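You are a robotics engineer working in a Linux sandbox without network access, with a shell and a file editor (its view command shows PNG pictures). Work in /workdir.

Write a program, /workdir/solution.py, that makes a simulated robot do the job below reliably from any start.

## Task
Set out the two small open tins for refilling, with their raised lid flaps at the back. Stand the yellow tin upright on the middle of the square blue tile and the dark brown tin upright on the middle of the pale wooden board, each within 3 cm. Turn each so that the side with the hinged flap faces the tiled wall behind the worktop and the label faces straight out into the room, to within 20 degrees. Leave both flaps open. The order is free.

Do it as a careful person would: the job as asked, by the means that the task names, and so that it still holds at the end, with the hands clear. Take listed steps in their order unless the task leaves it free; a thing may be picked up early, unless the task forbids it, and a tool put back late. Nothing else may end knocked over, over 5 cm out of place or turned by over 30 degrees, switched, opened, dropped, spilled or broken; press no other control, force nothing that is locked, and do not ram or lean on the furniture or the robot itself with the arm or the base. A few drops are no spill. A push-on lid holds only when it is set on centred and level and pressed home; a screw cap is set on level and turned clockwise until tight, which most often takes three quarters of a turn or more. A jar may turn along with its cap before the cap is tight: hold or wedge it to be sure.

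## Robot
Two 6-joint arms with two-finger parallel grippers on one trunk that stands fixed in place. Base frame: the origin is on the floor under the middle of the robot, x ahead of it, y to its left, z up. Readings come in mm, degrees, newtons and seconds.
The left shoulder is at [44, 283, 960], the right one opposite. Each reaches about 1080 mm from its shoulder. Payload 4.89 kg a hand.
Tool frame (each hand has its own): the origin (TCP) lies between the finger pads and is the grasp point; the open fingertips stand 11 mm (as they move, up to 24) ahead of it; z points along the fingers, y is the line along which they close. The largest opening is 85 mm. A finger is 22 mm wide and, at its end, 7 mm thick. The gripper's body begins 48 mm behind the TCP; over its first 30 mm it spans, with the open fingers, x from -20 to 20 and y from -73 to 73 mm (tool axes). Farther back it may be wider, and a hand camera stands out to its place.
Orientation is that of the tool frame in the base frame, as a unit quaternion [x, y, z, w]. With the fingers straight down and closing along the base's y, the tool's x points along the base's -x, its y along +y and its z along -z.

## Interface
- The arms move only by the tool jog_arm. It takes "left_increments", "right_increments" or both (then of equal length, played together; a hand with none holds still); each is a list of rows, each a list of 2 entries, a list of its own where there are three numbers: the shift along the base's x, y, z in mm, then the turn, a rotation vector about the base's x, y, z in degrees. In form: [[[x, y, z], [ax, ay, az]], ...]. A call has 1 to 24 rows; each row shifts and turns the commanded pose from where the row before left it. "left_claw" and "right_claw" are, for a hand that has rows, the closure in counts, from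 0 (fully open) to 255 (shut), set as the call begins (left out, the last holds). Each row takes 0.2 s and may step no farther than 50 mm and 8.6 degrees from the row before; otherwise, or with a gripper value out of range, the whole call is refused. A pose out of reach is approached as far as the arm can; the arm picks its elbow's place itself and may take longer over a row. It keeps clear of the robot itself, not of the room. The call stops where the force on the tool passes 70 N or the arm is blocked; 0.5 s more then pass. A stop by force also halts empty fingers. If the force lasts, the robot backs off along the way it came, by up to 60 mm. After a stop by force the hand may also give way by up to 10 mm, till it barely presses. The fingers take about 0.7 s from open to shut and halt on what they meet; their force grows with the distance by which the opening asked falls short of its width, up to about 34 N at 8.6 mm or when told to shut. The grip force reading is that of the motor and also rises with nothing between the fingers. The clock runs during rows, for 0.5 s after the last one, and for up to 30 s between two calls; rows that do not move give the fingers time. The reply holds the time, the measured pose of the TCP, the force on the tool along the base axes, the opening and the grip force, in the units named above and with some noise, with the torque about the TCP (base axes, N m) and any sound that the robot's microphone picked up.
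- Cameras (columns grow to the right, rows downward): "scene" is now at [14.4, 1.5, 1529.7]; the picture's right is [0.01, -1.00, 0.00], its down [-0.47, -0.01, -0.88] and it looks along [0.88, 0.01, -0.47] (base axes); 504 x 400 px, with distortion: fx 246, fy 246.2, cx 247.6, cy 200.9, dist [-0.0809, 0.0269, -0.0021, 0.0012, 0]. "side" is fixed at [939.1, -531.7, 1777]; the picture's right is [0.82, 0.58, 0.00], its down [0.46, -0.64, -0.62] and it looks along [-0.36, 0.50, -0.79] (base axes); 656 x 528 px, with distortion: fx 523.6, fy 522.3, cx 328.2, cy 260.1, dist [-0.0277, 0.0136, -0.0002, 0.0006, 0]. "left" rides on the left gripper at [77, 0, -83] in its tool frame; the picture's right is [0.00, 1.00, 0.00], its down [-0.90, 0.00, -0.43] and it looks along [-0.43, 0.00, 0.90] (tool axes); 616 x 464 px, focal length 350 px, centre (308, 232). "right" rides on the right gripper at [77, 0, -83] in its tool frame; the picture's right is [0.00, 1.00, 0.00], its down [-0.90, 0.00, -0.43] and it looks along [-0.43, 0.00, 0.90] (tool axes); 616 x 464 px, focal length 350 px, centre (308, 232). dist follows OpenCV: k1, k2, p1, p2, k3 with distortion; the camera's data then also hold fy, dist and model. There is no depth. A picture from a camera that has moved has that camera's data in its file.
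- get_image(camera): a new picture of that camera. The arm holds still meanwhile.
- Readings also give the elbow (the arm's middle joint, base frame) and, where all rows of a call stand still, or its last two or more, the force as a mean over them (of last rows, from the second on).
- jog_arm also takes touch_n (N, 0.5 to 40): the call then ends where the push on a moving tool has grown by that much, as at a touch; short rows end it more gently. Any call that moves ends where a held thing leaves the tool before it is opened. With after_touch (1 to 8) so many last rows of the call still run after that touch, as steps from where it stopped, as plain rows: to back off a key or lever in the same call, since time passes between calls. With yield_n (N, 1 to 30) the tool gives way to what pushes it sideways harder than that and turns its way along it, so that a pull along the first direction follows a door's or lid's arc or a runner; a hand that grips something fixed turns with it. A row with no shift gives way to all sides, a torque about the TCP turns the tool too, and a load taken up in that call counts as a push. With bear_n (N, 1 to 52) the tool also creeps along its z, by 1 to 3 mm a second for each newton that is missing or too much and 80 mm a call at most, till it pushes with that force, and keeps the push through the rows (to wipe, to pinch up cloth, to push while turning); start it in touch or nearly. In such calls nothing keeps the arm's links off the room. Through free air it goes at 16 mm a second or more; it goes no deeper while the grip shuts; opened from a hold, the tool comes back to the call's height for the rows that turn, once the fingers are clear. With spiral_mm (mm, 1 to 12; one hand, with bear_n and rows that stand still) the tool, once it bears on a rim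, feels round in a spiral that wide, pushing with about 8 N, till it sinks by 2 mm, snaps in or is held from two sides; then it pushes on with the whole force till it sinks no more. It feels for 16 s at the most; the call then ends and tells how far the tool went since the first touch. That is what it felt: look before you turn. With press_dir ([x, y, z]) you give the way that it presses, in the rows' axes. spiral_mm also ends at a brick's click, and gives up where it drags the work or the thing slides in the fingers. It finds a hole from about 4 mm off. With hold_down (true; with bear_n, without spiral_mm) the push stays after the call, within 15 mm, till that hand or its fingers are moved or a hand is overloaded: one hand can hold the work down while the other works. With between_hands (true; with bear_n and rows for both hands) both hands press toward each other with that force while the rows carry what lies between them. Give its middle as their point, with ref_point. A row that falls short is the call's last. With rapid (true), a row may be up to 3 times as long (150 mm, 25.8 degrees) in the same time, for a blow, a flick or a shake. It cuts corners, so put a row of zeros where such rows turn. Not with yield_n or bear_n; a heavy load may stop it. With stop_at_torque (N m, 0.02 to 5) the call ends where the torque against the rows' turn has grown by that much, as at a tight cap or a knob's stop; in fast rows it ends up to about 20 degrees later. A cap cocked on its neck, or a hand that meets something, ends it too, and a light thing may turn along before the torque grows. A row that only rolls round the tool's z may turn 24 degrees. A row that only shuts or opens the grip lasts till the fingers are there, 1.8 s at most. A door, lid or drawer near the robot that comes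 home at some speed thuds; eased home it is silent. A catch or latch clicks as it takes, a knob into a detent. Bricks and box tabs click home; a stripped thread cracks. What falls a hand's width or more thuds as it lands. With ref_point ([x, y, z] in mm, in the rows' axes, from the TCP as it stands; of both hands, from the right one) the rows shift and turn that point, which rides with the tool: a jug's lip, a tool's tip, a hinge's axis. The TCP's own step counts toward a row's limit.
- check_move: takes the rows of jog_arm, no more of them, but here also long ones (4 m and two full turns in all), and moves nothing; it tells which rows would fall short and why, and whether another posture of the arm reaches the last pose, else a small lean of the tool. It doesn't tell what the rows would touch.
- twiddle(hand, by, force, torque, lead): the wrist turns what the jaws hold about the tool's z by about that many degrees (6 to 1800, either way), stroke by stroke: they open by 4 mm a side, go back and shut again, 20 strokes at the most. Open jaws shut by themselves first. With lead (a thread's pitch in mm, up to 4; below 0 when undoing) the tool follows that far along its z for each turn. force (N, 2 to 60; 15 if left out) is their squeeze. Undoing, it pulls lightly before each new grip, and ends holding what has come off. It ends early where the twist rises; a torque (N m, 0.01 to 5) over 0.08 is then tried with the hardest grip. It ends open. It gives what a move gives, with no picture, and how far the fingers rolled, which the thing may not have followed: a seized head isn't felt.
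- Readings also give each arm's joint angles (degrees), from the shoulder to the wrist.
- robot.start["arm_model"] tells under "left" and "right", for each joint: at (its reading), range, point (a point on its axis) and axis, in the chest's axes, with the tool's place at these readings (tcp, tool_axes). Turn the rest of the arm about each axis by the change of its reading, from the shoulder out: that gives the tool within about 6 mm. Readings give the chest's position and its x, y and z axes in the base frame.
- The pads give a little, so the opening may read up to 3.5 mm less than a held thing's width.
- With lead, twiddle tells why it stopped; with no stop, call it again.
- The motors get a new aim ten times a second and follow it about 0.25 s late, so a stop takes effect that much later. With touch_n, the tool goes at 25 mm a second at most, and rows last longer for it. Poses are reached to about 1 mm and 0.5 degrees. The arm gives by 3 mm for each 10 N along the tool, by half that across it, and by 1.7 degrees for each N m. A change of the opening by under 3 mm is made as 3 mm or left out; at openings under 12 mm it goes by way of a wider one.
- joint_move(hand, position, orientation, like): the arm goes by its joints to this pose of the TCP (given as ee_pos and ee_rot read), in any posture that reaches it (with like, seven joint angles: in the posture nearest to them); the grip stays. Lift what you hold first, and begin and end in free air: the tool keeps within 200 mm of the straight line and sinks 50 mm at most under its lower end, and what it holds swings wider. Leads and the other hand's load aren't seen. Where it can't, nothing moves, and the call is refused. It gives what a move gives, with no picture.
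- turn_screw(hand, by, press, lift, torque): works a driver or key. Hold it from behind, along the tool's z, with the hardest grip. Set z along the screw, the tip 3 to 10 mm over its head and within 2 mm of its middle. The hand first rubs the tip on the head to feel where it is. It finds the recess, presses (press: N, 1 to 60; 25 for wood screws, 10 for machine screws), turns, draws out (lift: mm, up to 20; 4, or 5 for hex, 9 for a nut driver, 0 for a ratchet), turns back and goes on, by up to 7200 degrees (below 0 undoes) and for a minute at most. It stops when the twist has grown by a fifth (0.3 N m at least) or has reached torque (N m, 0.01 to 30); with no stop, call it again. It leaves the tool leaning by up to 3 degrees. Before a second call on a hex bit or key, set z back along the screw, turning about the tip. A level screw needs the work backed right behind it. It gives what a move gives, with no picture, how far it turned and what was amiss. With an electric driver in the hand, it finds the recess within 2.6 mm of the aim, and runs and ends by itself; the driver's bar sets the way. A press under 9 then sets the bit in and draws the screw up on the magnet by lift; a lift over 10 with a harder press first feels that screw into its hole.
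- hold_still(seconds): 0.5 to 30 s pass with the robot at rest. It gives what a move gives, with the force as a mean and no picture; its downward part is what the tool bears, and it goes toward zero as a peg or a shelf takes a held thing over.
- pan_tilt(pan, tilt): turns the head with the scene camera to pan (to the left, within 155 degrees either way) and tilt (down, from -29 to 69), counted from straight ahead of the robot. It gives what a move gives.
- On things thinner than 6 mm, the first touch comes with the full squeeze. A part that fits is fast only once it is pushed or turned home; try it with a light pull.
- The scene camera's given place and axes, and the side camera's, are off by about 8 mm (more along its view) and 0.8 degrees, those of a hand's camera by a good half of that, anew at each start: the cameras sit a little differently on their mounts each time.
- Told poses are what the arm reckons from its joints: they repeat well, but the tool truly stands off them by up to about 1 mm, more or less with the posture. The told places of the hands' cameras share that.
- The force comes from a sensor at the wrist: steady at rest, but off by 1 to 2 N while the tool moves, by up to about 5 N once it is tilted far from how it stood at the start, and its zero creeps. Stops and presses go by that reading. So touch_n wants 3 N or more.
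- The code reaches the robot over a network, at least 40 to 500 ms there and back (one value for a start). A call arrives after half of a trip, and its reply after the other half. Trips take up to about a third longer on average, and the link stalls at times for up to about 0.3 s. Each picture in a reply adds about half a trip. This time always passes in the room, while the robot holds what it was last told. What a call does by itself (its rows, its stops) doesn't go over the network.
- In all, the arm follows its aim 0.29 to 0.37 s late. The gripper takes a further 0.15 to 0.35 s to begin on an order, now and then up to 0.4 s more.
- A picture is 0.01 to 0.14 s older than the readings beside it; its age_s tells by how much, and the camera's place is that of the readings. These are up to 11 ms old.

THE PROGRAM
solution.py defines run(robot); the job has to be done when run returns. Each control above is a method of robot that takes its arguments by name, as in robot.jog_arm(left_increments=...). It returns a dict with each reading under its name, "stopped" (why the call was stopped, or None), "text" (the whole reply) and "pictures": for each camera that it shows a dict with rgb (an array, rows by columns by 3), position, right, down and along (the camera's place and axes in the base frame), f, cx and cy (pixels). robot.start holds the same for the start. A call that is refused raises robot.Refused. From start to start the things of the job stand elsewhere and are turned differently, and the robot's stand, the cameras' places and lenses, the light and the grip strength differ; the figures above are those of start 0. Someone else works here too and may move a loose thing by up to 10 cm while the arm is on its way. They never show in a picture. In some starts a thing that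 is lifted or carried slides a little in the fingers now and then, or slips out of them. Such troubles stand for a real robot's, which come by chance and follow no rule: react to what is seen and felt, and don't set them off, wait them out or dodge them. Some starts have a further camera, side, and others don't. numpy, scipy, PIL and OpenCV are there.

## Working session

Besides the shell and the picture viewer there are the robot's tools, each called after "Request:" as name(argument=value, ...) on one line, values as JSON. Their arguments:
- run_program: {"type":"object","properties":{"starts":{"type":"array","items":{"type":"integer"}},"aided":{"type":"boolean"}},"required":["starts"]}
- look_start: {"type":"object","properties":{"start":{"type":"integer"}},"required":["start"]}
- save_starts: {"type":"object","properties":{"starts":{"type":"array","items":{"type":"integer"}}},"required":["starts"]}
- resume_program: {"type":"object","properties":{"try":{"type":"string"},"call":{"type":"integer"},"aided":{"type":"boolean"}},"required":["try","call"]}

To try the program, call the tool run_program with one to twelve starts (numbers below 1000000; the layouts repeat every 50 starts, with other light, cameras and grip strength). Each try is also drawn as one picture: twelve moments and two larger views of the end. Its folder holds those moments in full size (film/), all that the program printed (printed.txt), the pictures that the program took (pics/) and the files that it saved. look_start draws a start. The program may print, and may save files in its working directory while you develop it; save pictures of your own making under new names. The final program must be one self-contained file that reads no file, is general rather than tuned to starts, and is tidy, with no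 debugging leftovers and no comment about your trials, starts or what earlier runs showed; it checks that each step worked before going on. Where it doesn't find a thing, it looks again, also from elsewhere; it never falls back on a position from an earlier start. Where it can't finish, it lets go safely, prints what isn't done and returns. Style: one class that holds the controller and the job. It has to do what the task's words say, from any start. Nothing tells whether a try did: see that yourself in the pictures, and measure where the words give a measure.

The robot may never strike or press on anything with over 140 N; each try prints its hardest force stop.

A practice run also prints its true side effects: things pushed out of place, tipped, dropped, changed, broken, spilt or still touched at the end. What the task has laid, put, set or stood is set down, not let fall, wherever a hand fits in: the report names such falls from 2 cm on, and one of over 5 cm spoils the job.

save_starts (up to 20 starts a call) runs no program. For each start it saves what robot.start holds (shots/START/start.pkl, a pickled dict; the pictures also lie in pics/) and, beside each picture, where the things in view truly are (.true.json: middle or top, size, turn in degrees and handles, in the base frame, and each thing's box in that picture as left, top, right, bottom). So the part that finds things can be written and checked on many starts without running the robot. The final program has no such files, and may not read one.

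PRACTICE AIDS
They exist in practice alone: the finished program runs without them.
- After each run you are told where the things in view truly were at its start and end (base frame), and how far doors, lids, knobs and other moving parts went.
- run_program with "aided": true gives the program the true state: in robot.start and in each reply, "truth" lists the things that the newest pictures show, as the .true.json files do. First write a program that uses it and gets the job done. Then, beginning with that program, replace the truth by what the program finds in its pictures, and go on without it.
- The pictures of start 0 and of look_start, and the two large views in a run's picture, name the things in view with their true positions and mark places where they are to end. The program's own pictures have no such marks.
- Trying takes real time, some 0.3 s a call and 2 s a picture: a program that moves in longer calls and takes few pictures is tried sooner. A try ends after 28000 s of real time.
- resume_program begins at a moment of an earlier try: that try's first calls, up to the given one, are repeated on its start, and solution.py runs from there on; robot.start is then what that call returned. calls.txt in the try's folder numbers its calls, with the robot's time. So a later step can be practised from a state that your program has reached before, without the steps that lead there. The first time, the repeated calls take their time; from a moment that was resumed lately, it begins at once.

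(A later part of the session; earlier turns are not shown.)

View /workdir/runs/017_start4/film.png

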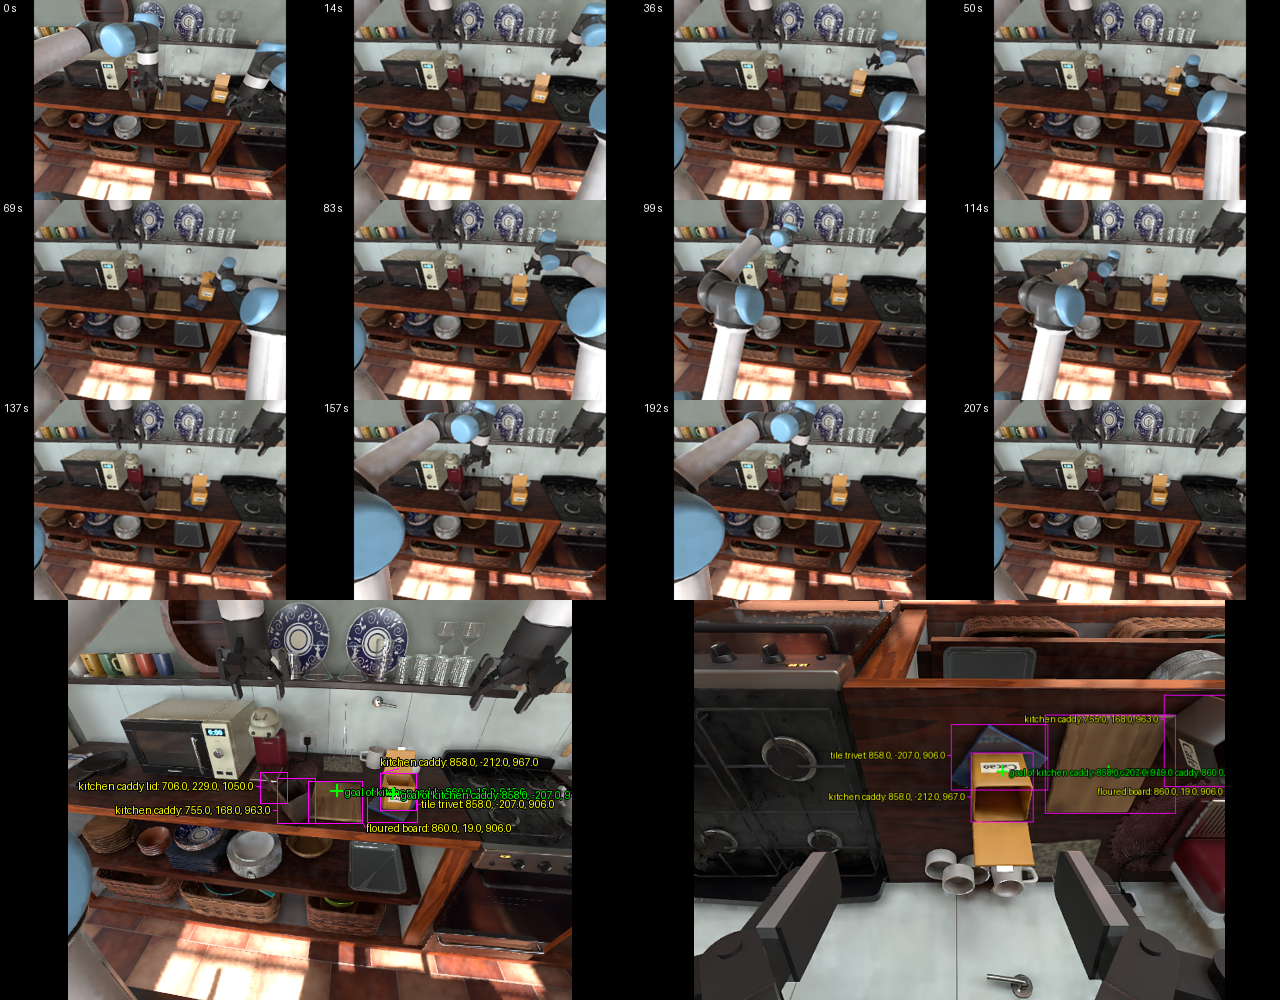

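```bash
cd /workdir && cat mk.sh && wc -l src/* && cat src/head.py src/geom.py src/see.py
```

```text
#!/bin/bash
cd /workdir/src; cat head.py geom.py see.py ctrl.py arm.py plan.py find.py job.py > ../final.py; cd ..
cp final.py solution.py; for x in "$@"; do cat src/$x.py >> solution.py; done
python -c "import ast;ast.parse(open('solution.py').read())"; python -m pyflakes final.py 2>/dev/null; wc -l final.py
   47 src/arm.py
   52 src/ctrl.py
   90 src/dev_aided.py
   32 src/dev_carry.py
   18 src/dev_mishap.py
   21 src/dev_sag.py
   42 src/devlog.py
   77 src/find.py
  104 src/geom.py
   89 src/head.py
  160 src/job.py
  114 src/plan.py
  224 src/see.py
  123 src/see_old.py
 1193 total
"""Stand two open tins on a tile and a board, with their flaps toward the wall.

A tin is wider than the jaws, so it is pinched by one wall at the rim. The hand
may lean within that wall's plane, which is how far places are reached.

Lengths are in mm and angles in degrees, in the base frame. The pose of a thing
is [x, y, z, heading]: the middle of its foot and, for a tin, the direction in
which its hinge lies. A tool pose is a pair (position, rotation matrix).
"""

from collections import namedtuple
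from itertools import product

import cv2
import numpy as np
from scipy.spatial.transform import Rotation

Errand = namedtuple("Errand", "tin base hand")
Grip = namedtuple("Grip", "position rotation out")
Plan = namedtuple("Plan", "cost grip route")
Shape = namedtuple("Shape", "points normals tangents looks lean")
View = namedtuple("View", "position projection fields looks free")
Fit = namedtuple("Fit", "pose lean score margin weakest")

ERRANDS = (Errand("yellow tin", "tile", "right"), Errand("brown tin", "board", "left"))

# The things. In a tin's own frame x points to the hinge and z up from the foot.
WORKTOP_Z = 900.0
FREE_STRIP = 215.0  # appliances stand farther than this behind the worktop's front edge
SLAB_HALF = {"tile": (75.0, 75.0), "board": (125.0, 100.0)}
SLAB_THICKNESS = 12.0
TIN_DEPTH, TIN_WIDTH = 45.0, 52.5  # from the middle to the walls
TIN_HEIGHT = 110.0
TIN_ROOM = 78.0  # from the middle, to turn in
LABEL_MIDDLE, LABEL_HALF = 52.5, (37.0, 17.5)
FLAP_LENGTH, FLAP_LEAN = 90.0, 15.0  # the lean is backward from upright, at the flap's stop
UP = np.array([0.0, 0.0, 1.0])
HINGE = np.array([TIN_DEPTH + 2, 0.0, TIN_HEIGHT + 1])
FLAP_UP = np.array([np.sin(np.radians(FLAP_LEAN)), 0.0, np.cos(np.radians(FLAP_LEAN))])
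TIN_OUTLINE = np.array(
    list(product((-TIN_DEPTH, 0, TIN_DEPTH), (-TIN_WIDTH, 0, TIN_WIDTH), (0, TIN_HEIGHT)))
    + [HINGE + FLAP_LENGTH * FLAP_UP + [0, y, 0] for y in (-TIN_WIDTH, 0, TIN_WIDTH)]
)

# The hand as balls (x, y, z, radius in the tool frame), with the jaws half open.
HAND_BALLS = np.array(
    [[0, side * y, z, r] for side in (1, -1)
     for y, z, r in ((25, 13, 12), (26, -8, 13), (36, -32, 19), (50, -62, 19), (20, -85, 20))]
    + [[0, 0, z, 40] for z in (-135, -175, -215)]
    + [[25, 0, -115, 14], [55, 0, -113, 10], [80, 0, -98, 18], [-44, 0, -98, 18], [-44, 0, -110, 18]],
    dtype=float,
)
PAD_MIDDLE, PAD_HALF = -11.0, (11.0, 17.5)  # of an open finger's pad: its place along z; half its width and length
PAD_PLATE = (4.3, 2.6)  # the pale plate behind a pad: how far its middle lies from the pad's face; half its thickness
PALM_BACK, PALM_HALF = 48.0, 20.0  # how far behind the TCP the gripper's body begins; half its width along x
FINGERTIP = 22.0  # ahead of the TCP, with the jaws shut
CLAW_OPEN, CLAW_HALF, CLAW_SHUT = 0, 135, 255
ROLL_LIMIT, REACH_MARGIN = 170.0, 10.0

# Handling.
CLEARANCE, ROOM = 7.0, 18.0  # between hand and tin: the least, and what is preferred
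GRIP_DEPTH = 32.0  # of the TCP under the rim, where the palm allows it
HOVER = 68.0  # over the grip: the fingertips are then clear of the rim
CARRY_Z = WORKTOP_Z + 37.0  # of the foot: over the slabs, yet a tin that slips comes to stand within the fingers
DIP = SLAB_THICKNESS + 3.0  # a carried tin that can be lowered so far without a touch clears a slab
EDGE_LEG, FREE_LEG = 28.0, 160.0  # the longest ways between two such dips, by a slab's edge and elsewhere
TRAVEL_Z = WORKTOP_Z + 265.0  # of the TCP: over the flaps
REGRIP_COST = 50.0  # a move that costs more is weighed against two moves
NEAR_ENOUGH, SQUARE_ENOUGH = 15.0, 9.0  # these leave a margin for the cameras' errors
MOST_TRIES = 14  # for each tin

# Seeing. A look holds ranges of log(red / green), log(green / blue) and log(brightness): matt, and with a sheen.
LOOKS = {
    "yellow tin": [((-0.05, 0.55), (0.42, 2.0), (3.9, 6.0)), ((0.05, 0.45), (0.16, 2.0), (4.8, 6.0))],
    "yellow tin inside": [((0.15, 1.3), (0.35, 2.5), (2.0, 6.0))],
    "brown tin": [((0.07, 0.31), (0.02, 0.25), (3.2, 4.8)), ((-0.04, 0.2), (-0.04, 0.13), (4.3, 5.2))],
    "brown tin inside": [((-0.05, 0.7), (-0.1, 0.55), (0.0, 3.3)), ((0.0, 0.33), (-0.02, 0.27), (0.0, 4.6))],
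    "label": [((-0.15, 0.18), (-0.12, 0.3), (4.5, 6.0))],
    "pad": [((-0.15, 0.15), (-0.15, 0.15), (3.0, 4.6))],
    "pad plate": [((-0.15, 0.15), (-0.15, 0.15), (4.5, 5.6))],
    "tile": [((-1.0, 0.24), (-1.0, 0.0), (3.3, 5.0))],
    "board": [((0.12, 0.36), (0.23, 0.44), (3.8, 5.2))],
    "worktop": [((0.28, 0.85), (0.05, 0.45), (2.7, 4.2))],
    "worktop front": [((0.3, 1.2), (0.2, 1.2), (4.0, 5.6))],
}
LOOK_BLUR = (0.05, 0.05, 0.25)  # how softly those ranges end
FAINT_EDGE = 0.035  # the slope of log colour for each pixel that counts as half an edge
LEANS = (FLAP_LEAN, 7.0, -1.0, -10.0, -20.0, -32.0, -45.0)  # of a flap, as far as they are told apart
LOOKOUT_SHIFTS = ((0, 0, 0), (-40, 190, 0), (-40, -190, 0), (50, 0, 40))


# ---------------------------------------------------------------- geometry

def wrap(angle):
    return (angle + 180.0) % 360.0 - 180.0


def unit(vectors):
    return vectors / np.linalg.norm(vectors, axis=-1, keepdims=True)


def turn_about(axis, angles):
    """Rotation matrices about the axis 'x', 'y' or 'z', shaped like the angles."""
    angles = np.asarray(angles, dtype=float)
    matrices = Rotation.from_euler(axis, angles.reshape(-1, 1), degrees=True).as_matrix()
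    return matrices.reshape(angles.shape + (3, 3))


def place(poses, points):
    """Points (n, 3) of a thing's own frame in the base frame, for poses (..., 4)."""
    poses = np.asarray(poses, dtype=float)
    return points @ np.swapaxes(turn_about("z", poses[..., 3]), -1, -2) + poses[..., None, :3]


def tool_at(poses, grip, raised=0.0):
    """Tool poses for a grip on a tin at these poses (all broadcast), drawn out by so much."""
    turn = turn_about("z", poses[..., 3])
    local = grip.position + np.asarray(raised)[..., None] * grip.out
    return poses[..., :3] + (turn @ local[..., None])[..., 0], turn @ grip.rotation


def box_distance(points, middle, half):
    return np.linalg.norm(np.maximum(np.abs(points - middle) - half, 0.0), axis=-1)


def slab_distance(name, slab, point):
    """How far beside a tile or board at the pose slab a point lies; below zero within its outline."""
    beyond = np.abs((point[:3] - slab[:3]) @ turn_about("z", slab[3]))[:2] - SLAB_HALF[name]
    return np.linalg.norm(np.maximum(beyond, 0.0)) + min(beyond.max(), 0.0)


def tin_distance(pose, points):
    """Distance of points from the four walls and the raised flap of a tin."""
    local = (points - pose[:3]) @ turn_about("z", pose[3])
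    folded = np.concatenate([np.abs(local[..., :2]), local[..., 2:]], axis=-1)
    on_flap = (local - HINGE) @ turn_about("y", FLAP_LEAN)
    waist, reach = TIN_HEIGHT / 2, FLAP_LENGTH / 2 + 5
    return np.minimum.reduce([
        box_distance(folded, [TIN_DEPTH, 0, waist], [1, TIN_WIDTH, waist]),
        box_distance(folded, [0, TIN_WIDTH, waist], [TIN_DEPTH, 1, waist]),
        box_distance(on_flap, [0, 0, reach], [3, TIN_WIDTH, reach]),
    ])


def hand_balls(tool):
    return HAND_BALLS[:, :3] @ np.swapaxes(tool[1], -1, -2) + tool[0][..., None, :]


def hand_clearance(tool, tins):
    """Smallest gap between the hand and any of these tins, for each tool pose."""
    balls = hand_balls(tool)
    gaps = [(tin_distance(tin, balls) - HAND_BALLS[:, 3]).min(axis=-1) for tin in tins]
    return np.minimum.reduce(gaps + [np.full(balls.shape[:-2], np.inf)])


def tin_grips():
    """Every pinch at which the hand clears the tin, stacked in one Grip, and their costs.

    The flap is pinched only as a last resort: it brings a far tin within reach
    when it hides the walls from the hand.
    """
    back, left = np.eye(3)[:2]
    rim = TIN_HEIGHT * UP
    near = (0, 9, -9, 18, -18)
    edges = (
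        (rim - (TIN_DEPTH - 1) * back, left, UP, near, 0.0),
        (rim + (TIN_WIDTH - 1) * left + 6 * back, back, UP, near, 1.0),
        (rim - (TIN_WIDTH - 1) * left + 6 * back, back, UP, near, 1.0),
        (HINGE + FLAP_LENGTH * FLAP_UP, left, FLAP_UP, (32, -32), 45.0),
    )
    grips, costs = [], []
    for middle, along, out, shifts, cost in edges:
        for shift, lean, flip in product(shifts, np.arange(-45, 46, 7.5), (1, -1)):
            sin, cos = np.sin(np.radians(lean)), np.cos(np.radians(lean))
            z, x = sin * along - cos * out, flip * (cos * along + sin * out)
            depth = min(GRIP_DEPTH, PALM_BACK * cos - PALM_HALF * abs(sin) - CLEARANCE)
            grip = Grip(middle + shift * along - depth * out, np.column_stack([x, np.cross(z, x), z]), out)
            way_in = hand_balls(tool_at(np.zeros(4), grip, np.linspace(0, HOVER, 5)))
            gaps = tin_distance(np.zeros(4), way_in) - HAND_BALLS[:, 3]
            if gaps.min() >= CLEARANCE:
                tightness = max(0.0, ROOM - gaps[:, HAND_BALLS[:, 2] < -20].min())
                grips.append(grip)
                costs.append(cost + 0.3 * abs(lean) + 0.6 * abs(shift) + tightness + 0.6 * (GRIP_DEPTH - depth))
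    return Grip(*(np.array(column) for column in zip(*grips))), np.array(costs)


def polyline(corners, step=22.0, turn=5.5):
    """Evenly spaced poses along straight legs between these poses."""
    poses = [corners[0][None]]
    for start, end in zip(corners[:-1], corners[1:]):
        count = int(np.ceil(max(np.linalg.norm((end - start)[:3]) / step, abs(end[3] - start[3]) / turn)))
        poses.append(np.linspace(start, end, count + 1)[1:])
    return np.concatenate(poses)


# ---------------------------------------------------------------- seeing
#
# A thing is a set of flat panels. It is found where a picture has edges along
# the panels' borders, and smooth surfaces of the right colour within them.

def panel(middle, along, up, look, spacing):
    """Border and face samples of a rectangle with these half sides, which faces along x up."""
    normal = np.cross(along, up)
    counts = [max(2, round(2 * np.linalg.norm(half) / spacing)) for half in (along, up)]
    across, upward = (np.linspace(-half, half, 2 * count + 1)[1::2] for half, count in zip((along, up), counts))
    borders = [(middle + 0.92 * step + side * other, normal, steps[1] - steps[0])
               for steps, other in ((across, up), (upward, along)) for side in (1, -1) for step in steps]
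    faces = [(middle + one + two, normal / np.prod(counts), list(LOOKS).index(look))
             for one, two in product(across, upward) if look]
    return borders, faces


def make_shape(panels, shown, lean=None):
    """Join panels, of whose area one usually sees the share shown."""
    borders, faces = (sum(column, []) for column in zip(*panels))
    points, normals, extras = zip(*borders, *faces)
    area = shown * np.linalg.norm(normals[len(borders):], axis=1).sum()
    return Shape(np.float32(points), np.float32(normals / area), np.float32(extras[:len(borders)]),
                 np.float32(extras[len(borders):]), lean)


def tin_shape(name, spacing, lean=FLAP_LEAN):
    back, left = np.diag([TIN_DEPTH - 0.5, TIN_WIDTH - 0.5, 0.0])[:2]
    waist = TIN_HEIGHT / 2 * UP
    borders, faces = panel(waist - back, -left, waist, name, spacing)
    beside_label = [face for face in faces if abs(face[0][2] - LABEL_MIDDLE) > LABEL_HALF[1] + 4]
    panels = [(borders, beside_label),
              panel(2 * waist, back, left, name + " inside", spacing),
              panel(LABEL_MIDDLE * UP - back, -LABEL_HALF[0] * unit(left), LABEL_HALF[1] * UP, "label", spacing)]
    panels += [panel(waist + out, along, waist, name, spacing)
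               for out, along in ((back, left), (left, -back), (-left, back))]
    outer, _, up = turn_about("y", lean).T
    half = FLAP_LENGTH / 2 * up
    panels += [panel(HINGE + half + 3 * side * outer, side * left, half, name, spacing) for side in (1, -1)]
    return make_shape(panels, 0.28, lean)


def slab_shape(name, spacing):
    along, across = np.diag(SLAB_HALF[name] + (0.0,))[:2]
    waist = SLAB_THICKNESS / 2 * UP
    sides = [panel(waist + out, side, waist, None, spacing)
             for out, side in ((along, across), (across, -along), (-along, -across), (-across, along))]
    return make_shape([panel(2 * waist, along, across, name, spacing)] + sides, 0.5)


def edge_shape(spacing):
    """A stretch of the worktop's front edge; x points to the wall."""
    back, left, down = np.diag([20.0, 300.0, -15.0])
    borders, faces = panel(down, left, down, "worktop front", spacing)
    upper_edge = [border for border in borders if border[0][2] == 0]
    return make_shape([(upper_edge, faces), ([], panel(back, back / 2, left, "worktop", spacing)[1])], 0.4)


def pads_shape(rotation, opening):
    """The two open finger pads about the TCP, for a tool that is turned by this rotation."""
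    x, y, z = rotation.T
    panels = []
    for side in (y, -y):
        middle = opening / 2 * side + PAD_MIDDLE * z
        along = PAD_HALF[1] * np.cross(x, side)
        panels += [panel(middle, PAD_HALF[0] * x, along, "pad", 3),
                   panel(middle + PAD_HALF[0] * x + PAD_PLATE[0] * side, PAD_PLATE[1] * side, along, "pad plate", 3)]
    return make_shape(panels, 0.4)


def colour_cast(picture):
    """The tint of a hand camera at its lookout, where grey fingers and the wall fill the last rows."""
    rows = np.float32(picture["rgb"][-len(picture["rgb"]) // 8:]).reshape(-1, 3) + 1
    rows = rows[rows.max(axis=1) <= np.median(rows.max(axis=1))]
    return np.median(rows / rows.mean(axis=1, keepdims=True), axis=0)


def make_view(picture, cast, scale=1.0):
    """A picture made ready for matching: its edge directions, sharp to blurred, and a map for each look."""
    rgb = cv2.resize(np.float32(picture["rgb"]) / cast, None, fx=scale, fy=scale, interpolation=cv2.INTER_AREA)
    red, green, blue = np.moveaxis(np.log(cv2.GaussianBlur(rgb, (0, 0), 0.9) + 6), -1, 0)
    tones = np.dstack([red - green, green - blue, (red + green + blue) / 3])
    across, down = (cv2.Sobel(tones * np.float32([2, 1, 1]), cv2.CV_32F, *order, scale=1 / 8)
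                    for order in ((1, 0), (0, 1)))
    field = np.dstack([(down ** 2 - across ** 2).sum(-1), -2 * (across * down).sum(-1)])
    field /= (across ** 2 + down ** 2).sum(-1, keepdims=True) + FAINT_EDGE ** 2
    fields = [cv2.GaussianBlur(field, (0, 0), blur) for blur in (0.7, 1.5, 3.0)]

    tones = cv2.GaussianBlur(tones, (0, 0), 1.0)
    rough = cv2.GaussianBlur(np.linalg.norm(fields[0], axis=-1), (0, 0), 1.5)
    looks = [np.max([(np.minimum(tones - low, high - tones) / LOOK_BLUR).min(-1)
                     for low, high in map(np.transpose, ranges)], axis=0).clip(-1, 1) + 1.5 * (0.3 - rough)
             for ranges in LOOKS.values()]

    lens = np.array([[picture["f"], 0, picture["cx"]], [0, picture["f"], picture["cy"]], [0, 0, 1 / scale]])
    axes = np.array([picture["right"], picture["down"], picture["along"]])
    free = np.pad(np.ones(np.subtract(red.shape, 4), np.uint8), 2)
    return View(np.array(picture["position"]), scale * lens @ axes, fields, np.float32(np.vstack(looks)), free)


def pixels(view, points):
    image = (points - view.position) @ view.projection.T
    return image[:, :2] / np.maximum(image[:, 2:], 10.0)


def hide(view, hulls):
    """The view without what lies in or behind the convex hulls of these sets of points."""
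    free = view.free.copy()
    for points in hulls:
        outline = cv2.convexHull(np.int32(pixels(view, points)))
        cv2.fillConvexPoly(free, outline, 0)
        cv2.polylines(free, [outline], True, 0, 8)
    return view._replace(free=free)


def finger_hulls(tool, opening):
    corners = np.array([[x, opening / 2 + y, z] for x in (-13, 13)
                        for y, z in ((-3, 22), (10, 22), (-3, -35), (37, -35))])
    return [corners * [1, side, 1] @ tool[1].T + tool[0] for side in (1, -1)]


def support(view, shape, poses, blur):
    """For each pose: how well the picture agrees with it (about -1 to 1), and how much of it shows."""
    turn = turn_about("z", poses[:, 3])
    eye = np.float32((view.position - poses[:, :3])[:, None] @ turn)[:, 0]
    lens = np.float32(view.projection @ turn).transpose(1, 0, 2)
    u, v, depth = lens @ shape.points.T - (lens * eye).sum(-1, keepdims=True)
    depth = np.maximum(depth, 10.0)
    u, v = u / depth, v / depth
    seen = np.maximum(eye @ shape.normals.T - (shape.normals * shape.points).sum(1), 0)
    seen *= cv2.remap(view.free, u, v, cv2.INTER_NEAREST)
    if shape.lean is not None:
        near, far = (np.float32((points - HINGE) @ turn_about("y", shape.lean)).T for points in (shape.points, eye))
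        share = near[0] / (near[0] - far[0, :, None] + 1e-3)
        aside, up = (near[k] + share * (far[k, :, None] - near[k]) for k in (1, 2))
        seen *= (share < 0) | (share > 1) | (np.abs(aside) > TIN_WIDTH) | (up < 0) | (up > FLAP_LENGTH)
    border, face = np.s_[:, :len(shape.tangents)], np.s_[:, len(shape.tangents):]

    du, dv, slope = lens @ shape.tangents.T
    du, dv = du - u[border] * slope, dv - v[border] * slope
    length = np.sqrt(du * du + dv * dv) + 1e-3
    field = cv2.remap(view.fields[blur], u[border], v[border], cv2.INTER_LINEAR)
    aligned = (field[..., 0] * (du * du - dv * dv) + field[..., 1] * 2 * du * dv) / length ** 2
    length *= seen[border] > 0
    edges = (length * aligned).sum(1) / (length.sum(1) + 1e-3)

    matched = cv2.remap(view.looks, u[face], v[face] + shape.looks * len(view.free), cv2.INTER_NEAREST)
    area = seen[face] / np.linalg.norm(eye - shape.points.mean(0), axis=1, keepdims=True)
    colours = (area * matched).sum(1) / (area.sum(1) + 1e-3)
    return 0.65 * edges + 0.35 * colours, area.sum(1) / 2 + (seen[border] > 0).mean(1)


def pooled(agreement, shown):
    """One score from several views (first axis); it grows with how much of the thing they show."""
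    return 1.35 * (agreement * shown).mean(0) / (shown.mean(0) + 0.35)


def evidence(views, shape, poses, blur=0):
    batches = np.array_split(poses, len(poses) // 1000 + 1)
    table = np.array([np.hstack([support(view, shape, batch, blur) for batch in batches]) for view in views])
    return pooled(table[:, 0], table[:, 1])


def climb(view, shape, poses, freedom=(1, 1, 0, 0.8)):
    """From each of these poses to the nearest best fit in one view; freedom scales the steps of a pose's parts."""
    moves = np.array(list(product(*((0, part, -part) if part else (0,) for part in freedom))))
    for step, blur in ((6.0, 2), (6.0, 2), (3.0, 1), (3.0, 1), (1.5, 0), (1.5, 0)):
        tried = poses[:, None] + step * moves
        scores = evidence([view], shape, tried.reshape(-1, 4), blur).reshape(len(poses), -1)
        poses = tried[np.arange(len(poses)), scores.argmax(1)]
    return poses


def differ(poses, pose, period=360.0):
    """Whether poses are clearly other than this one, for a thing that repeats after so many degrees."""
    offset = poses - pose
    turn = wrap(offset[..., 3] * 360 / period) * period / 360
    return (np.hypot(offset[..., 0], offset[..., 1]) > 28) | (np.abs(turn) > 22)


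def pose_grid(*ranges):
    return np.stack(np.meshgrid(*ranges), axis=-1).reshape(-1, len(ranges))


def locate(views, rough_shape, shapes, grid, period=360.0):
    """The best fit of one of the shapes to all views, searched from a grid of poses.

    Each view is fitted by itself at the end, as a camera's told place is a little off.
    """
    rest = grid[np.argsort(-evidence(views, rough_shape, grid, blur=2))[:3000]]
    seeds = []
    while len(rest) and len(seeds) < 24:
        seeds.append(rest[0])
        rest = rest[differ(rest, rest[0], period)]
    fits = []
    for shape in shapes:
        poses = np.array([climb(view, shape, np.array(seeds)) for view in views])
        agreement, shown = np.swapaxes([support(view, shape, each, 0) for view, each in zip(views, poses)], 0, 1)
        alone = pooled(agreement[None], shown[None])
        weights = alone.clip(1e-3)[..., None] ** 3
        scores = pooled(agreement, shown) - (0.02 if shape is not shapes[0] else 0.0)
        fits += [Fit(pose, shape.lean, score, 0.0, weakest)
                 for pose, score, weakest in zip((weights * poses).sum(0) / weights.sum(0), scores, alone.min(0))]
    best = max(fits, key=lambda fit: fit.score)
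    rival = max((fit.score for fit in fits if differ(fit.pose, best.pose, period)), default=0.0)
    return best._replace(margin=best.score - rival)


def is_sure(fit):
    return fit.score > 0.45 and fit.margin > 0.08


def mount_error(picture, cast, tool, opening):
    """How far a hand camera stands from its told place (tool axes), from where it shows the open fingers."""
    view, shape = make_view(picture, cast, 0.5), pads_shape(tool[1], opening)
    axes = np.array([picture["right"], picture["down"], picture["along"]])
    shifts = pose_grid(np.arange(-16, 17, 2.0), np.arange(-16, 17, 2.0), np.arange(-30, 31, 3.0)) @ axes
    grid = np.pad(tool[0] + shifts, ((0, 0), (0, 1)))
    seeds = grid[np.argsort(-evidence([view], shape, grid, blur=2))[:16]]
    poses = climb(view, shape, seeds, freedom=(0.25, 0.25, 0.25, 0))
    scores = evidence([view], shape, poses)
    return (tool[0] - poses[scores.argmax(), :3]) @ tool[1] if scores.max() > 0.7 else np.zeros(3)
```

```bash
cd /workdir && cat src/ctrl.py src/arm.py src/plan.py
```

```text
class TinSetter:
    """The controller and the job."""

    def __init__(self, robot):
        self.robot = robot
        self.state = robot.start
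        self.arms = {hand: self.measure_arm(hand) for hand in ("left", "right")}
        self.grips, self.grip_costs = tin_grips()
        self.casts, self.mounts = {}, {}  # of each hand's camera
        self.things, self.leans = {}, {}  # the poses and the flaps' leans as last seen
        self.front = self.wall_heading = None
        self.tries = dict.fromkeys(ERRANDS, 0)
        self.faults = dict.fromkeys(ERRANDS, "it was not looked at")

    # ------------------------------------------------------------ motion

    def tool(self, hand):
        return (np.array(self.state[hand + "_ee_pos"], dtype=float),
                Rotation.from_quat(self.state[hand + "_ee_rot"]).as_matrix())

    def follow(self, hand, path, **options):
        """Run through the poses of a path after its first one; False if a call was stopped."""
        for first in range(1, len(path[0]), 24):
            now = self.tool(hand)
            positions = np.vstack([now[0], path[0][first:first + 24]])
            rotations = Rotation.from_matrix(np.vstack([now[1][None], path[1][first:first + 24]]))
            shifts = np.diff(positions, axis=0)
            turns = (rotations[1:] * rotations[:-1].inv()).as_rotvec(degrees=True)
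            shifts *= 49.0 / np.maximum(np.linalg.norm(shifts, axis=1, keepdims=True), 49.0)
            turns *= 8.5 / np.maximum(np.linalg.norm(turns, axis=1, keepdims=True), 8.5)
            rows = np.stack([shifts, turns], axis=1).tolist()
            self.state = self.robot.jog_arm(**{hand + "_increments": rows}, **options)
            if self.state["stopped"]:
                return False
        return True

    def move(self, hand, end, step=40.0, **options):
        return self.follow(hand, self.sweep(hand, self.tool(hand), end, step), **options)

    def set_jaws(self, hand, claw):
        still = [[[0.0, 0.0, 0.0], [0.0, 0.0, 0.0]]] * 3
        self.state = self.robot.jog_arm(**{hand + "_increments": still, hand + "_claw": claw})

    def holds(self, hand):
        return 1.2 < self.state[hand + "_grip_width"] < 14.0

    def go_to_lookout(self, hand, shift=(0.0, 0.0, 0.0)):
        """Put the open hand high before its half of the worktop."""
        position = np.add([580.0, 200.0 if hand == "left" else -300.0, WORKTOP_Z + 480], shift)
        return self.move(hand, (position, turn_about("y", 164.0)), **{hand + "_claw": CLAW_OPEN})

    # ------------------------------------------------------------ the arms' reach

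    def measure_arm(self, hand):
        """Shoulder place and link lengths, from the robot's own arm model."""
        model = self.robot.start["arm_model"][hand]
        point, axis = np.array(model["point"]), np.array(model["axis"])

        def link(inner, outer):
            return np.linalg.norm(np.cross(point[outer] - point[inner], axis[1]))

        return {
            "shoulder": point[0] + self.robot.start["chest position"],
            "offset": (point[6] - point[0]) @ axis[1],
            "length": link(1, 3) + link(3, 4),
            "wrist": abs((point[6] - point[5]) @ axis[5]),
            "tool": abs((model["tcp"] - point[5]) @ axis[6]),
        }

    def wrist_frame(self, hand, position, fingers):
        """Spare reach, and the tool's axes at zero wrist roll, for a TCP place and finger direction."""
        arm = self.arms[hand]
        wrist = position - arm["tool"] * fingers - arm["shoulder"]
        radius = np.maximum(np.hypot(wrist[..., 0], wrist[..., 1]), abs(arm["offset"]))
        bearing = np.arctan2(wrist[..., 1], wrist[..., 0]) - np.arcsin(arm["offset"] / radius)
        across = np.stack([-np.sin(bearing), np.cos(bearing), np.zeros_like(bearing)], axis=-1)
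        ahead = unit(np.cross(fingers, across))
        span = np.linalg.norm(wrist - arm["wrist"] * ahead - arm["offset"] * across, axis=-1)
        axes = np.stack(np.broadcast_arrays(-ahead, np.cross(ahead, fingers), fingers), axis=-1)
        return arm["length"] - span, axes

    def reach(self, hand, tool):
        """Spare reach and wrist roll at these tool poses."""
        spare, axes = self.wrist_frame(hand, tool[0], tool[1][..., 2])
        rolled = np.swapaxes(axes, -1, -2) @ tool[1]
        return spare, np.degrees(np.arctan2(rolled[..., 1, 0], rolled[..., 0, 0]))

    def sweep(self, hand, start, end, step=40.0, turn=6.5):
        """Tool path along a straight line, the wrist rolling the way that its joint allows."""
        rolls = [self.reach(hand, tool)[1] for tool in (start, end)]
        tilt = np.degrees(np.arccos(np.clip(start[1][:, 2] @ end[1][:, 2], -1, 1)))
        angle = np.hypot(tilt, rolls[1] - rolls[0])
        count = int(np.ceil(max(np.linalg.norm(end[0] - start[0]) / step, angle / turn, 1)))
        positions = np.linspace(start[0], end[0], count + 1)
        fingers = unit(np.linspace(start[1][:, 2], end[1][:, 2], count + 1))
        axes = self.wrist_frame(hand, positions, fingers)[1]
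        return positions, axes @ turn_about("z", np.linspace(*rolls, count + 1))

    # ------------------------------------------------------------ planning

    def other_tins(self, errand):
        return [self.things[e.tin] for e in ERRANDS if e != errand and e.tin in self.things]

    def gap_to_slabs(self, point):
        gaps = [slab_distance(name, self.things[name], point) for name in SLAB_HALF if name in self.things]
        return min(gaps, default=np.inf)

    def foot_height(self, point):
        return WORKTOP_Z + (SLAB_THICKNESS if self.gap_to_slabs(point) <= 0 else 0.0)

    def by_edge(self, pose):
        """Whether a tin here may be partly over a slab, and so could not stand flat."""
        return -15 < self.gap_to_slabs(pose) < TIN_ROOM

    def legs(self, route):
        """Cut a route into legs, each given by its first and last index."""
        first, way = 0, 0.0
        for index, (start, end) in enumerate(zip(route, route[1:])):
            step = np.linalg.norm((end - start)[:2]) + TIN_ROOM * np.radians(abs(end[3] - start[3]))
            if index > first and way + step > (EDGE_LEG if self.by_edge(start) or self.by_edge(end) else FREE_LEG):
                yield first, index
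                first, way = index, 0.0
            way += step
        yield first, len(route) - 1

    def gateway(self, errand, tool, pose):
        """The place over the flaps with the freest straight line to a tool pose by a tin, and whether it is free."""
        position, rotation = tool
        home = unit((self.arms[errand.hand]["shoulder"] - position) * [1, 1, 0])
        ways = np.array(list(product((0, 30, 60, 90, 120, 160), (0, 50, -50, 100, -100, 150, -150))))
        tops = position + ways @ np.array([home, np.cross(UP, home)])
        tops[:, 2] = max(TRAVEL_Z, position[2])
        lines = (np.linspace(tops, position, 12), rotation)
        spare, roll = self.reach(errand.hand, lines)
        gap = hand_clearance(lines, [pose] + self.other_tins(errand))
        faults = (np.maximum(CLEARANCE - gap, 0).sum(0) + np.maximum(REACH_MARGIN - spare, 0).sum(0)
                  + 100 * ((np.abs(roll).max(0) > ROLL_LIMIT) | (np.ptp(roll, axis=0) > 90)))
        best = np.argmin(1000 * faults + 5 * np.maximum(ROOM - gap, 0).sum(0) + np.hypot(*ways.T))
        return (tops[best], rotation), faults[best] == 0

    def carry_routes(self, start, target):
        """Tin paths at carrying height, each with a cost. Long ones keep to the free front strip."""
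        short = wrap(target[3] - start[3])
        nearest = np.clip(min(start[0], target[0]), self.front + 95, self.front + 135)
        for swing in (short, short - 360 * np.sign(short))[:1 + (abs(short) > 120)]:
            first = np.array([start[0], start[1], CARRY_Z, start[3]])
            last = np.array([target[0], target[1], CARRY_Z, start[3] + swing])
            extra = 0.05 * abs(swing)
            if (np.hypot(*(last - first)[:2]) < 110 or max(start[0], target[0]) < self.front + 135
                    or (start[0] > target[0] + 40 and abs(start[1] - target[1]) < 260)):
                yield extra, polyline([first, last])
            for lane, detour in ((nearest, 4.0), (self.front + 90, 8.0)):
                corners = [first, np.r_[lane, first[1:]], np.r_[lane, last[1:]], last]
                yield extra + detour, polyline(corners)

    def plan_move(self, errand, start, target):
        """The cheapest grip and route that take the tin from start to target in one go, or None."""
        grips = Grip(*(column[:, None] for column in self.grips))
        others = self.other_tins(errand)
        options = []
        for extra, route in self.carry_routes(start, target):
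            if any(tin_distance(tin, place(route, TIN_OUTLINE)).min() < 2 * CLEARANCE for tin in others):
                continue
            poses = np.vstack([start, route, target])
            tool = tool_at(poses, grips, np.r_[HOVER, np.zeros(len(route)), HOVER])
            spare, roll = self.reach(errand.hand, tool)
            spare = spare.min(axis=1)
            roll = np.abs(np.unwrap(roll, period=360, axis=1)).max(axis=1)
            for index in np.flatnonzero((spare >= REACH_MARGIN) & (roll <= ROLL_LIMIT)):
                path = (tool[0][index], tool[1][index])
                gap = hand_clearance(path, others).min()
                depth = (hand_balls(path)[..., 0] + HAND_BALLS[:, 3]).max(axis=1)
                intrusion = (depth - np.maximum(self.front + FREE_STRIP, poses[:, 0] + 60)).max()
                if gap >= 2 * CLEARANCE:
                    cost = (self.grip_costs[index] + extra + 0.5 * max(0.0, 35 - spare[index]) + max(0.0, intrusion)
                            + 0.5 * max(0.0, roll[index] - 150) + 0.5 * max(0.0, 35 - gap))
                    options.append(Plan(cost, Grip(*(column[index] for column in self.grips)), route))
        for plan in sorted(options, key=lambda option: option.cost)[:12]:
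            if all(self.gateway(errand, tool_at(pose, plan.grip, HOVER), pose)[1] for pose in (start, target)):
                return plan
        return None

    def resting_places(self, errand):
        """Places near the front where the tin can stand flat for a change of grip."""
        tin, base = self.things[errand.tin], self.things[errand.base]
        spots = [self.goal(errand)[:3]]
        low, high = sorted((tin[1], base[1]))
        for depth, y in product((95, 135), np.arange(low, high + 250, 35.0)):
            spot = np.array([self.front + depth, y, WORKTOP_Z])
            if self.gap_to_slabs(spot) > TIN_ROOM:
                spots.append(spot)
        spots.sort(key=lambda spot: np.linalg.norm(spot - tin[:3]) + np.linalg.norm(spot - base[:3]))
        return spots[:4]

    def plan(self, errand):
        """The next move of a tin: to its goal, or else to where a better grip can be taken."""
        start, goal = self.things[errand.tin], self.goal(errand)
        best = self.plan_move(errand, start, goal)
        best_cost = best.cost if best else np.inf
        if best_cost < REGRIP_COST:
            return best
        for spot, swing in product(self.resting_places(errand), (0, 60, -60, 110, -110)):
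            rest = np.r_[spot, goal[3] + swing]
            first = self.plan_move(errand, start, rest)
            second = first and self.plan_move(errand, rest, goal)
            if second and first.cost + second.cost + REGRIP_COST / 2 < best_cost:
                best, best_cost = first, first.cost + second.cost + REGRIP_COST / 2
        return best

    def goal(self, errand):
        return np.r_[self.things[errand.base][:2], WORKTOP_Z + SLAB_THICKNESS, self.wall_heading]
```

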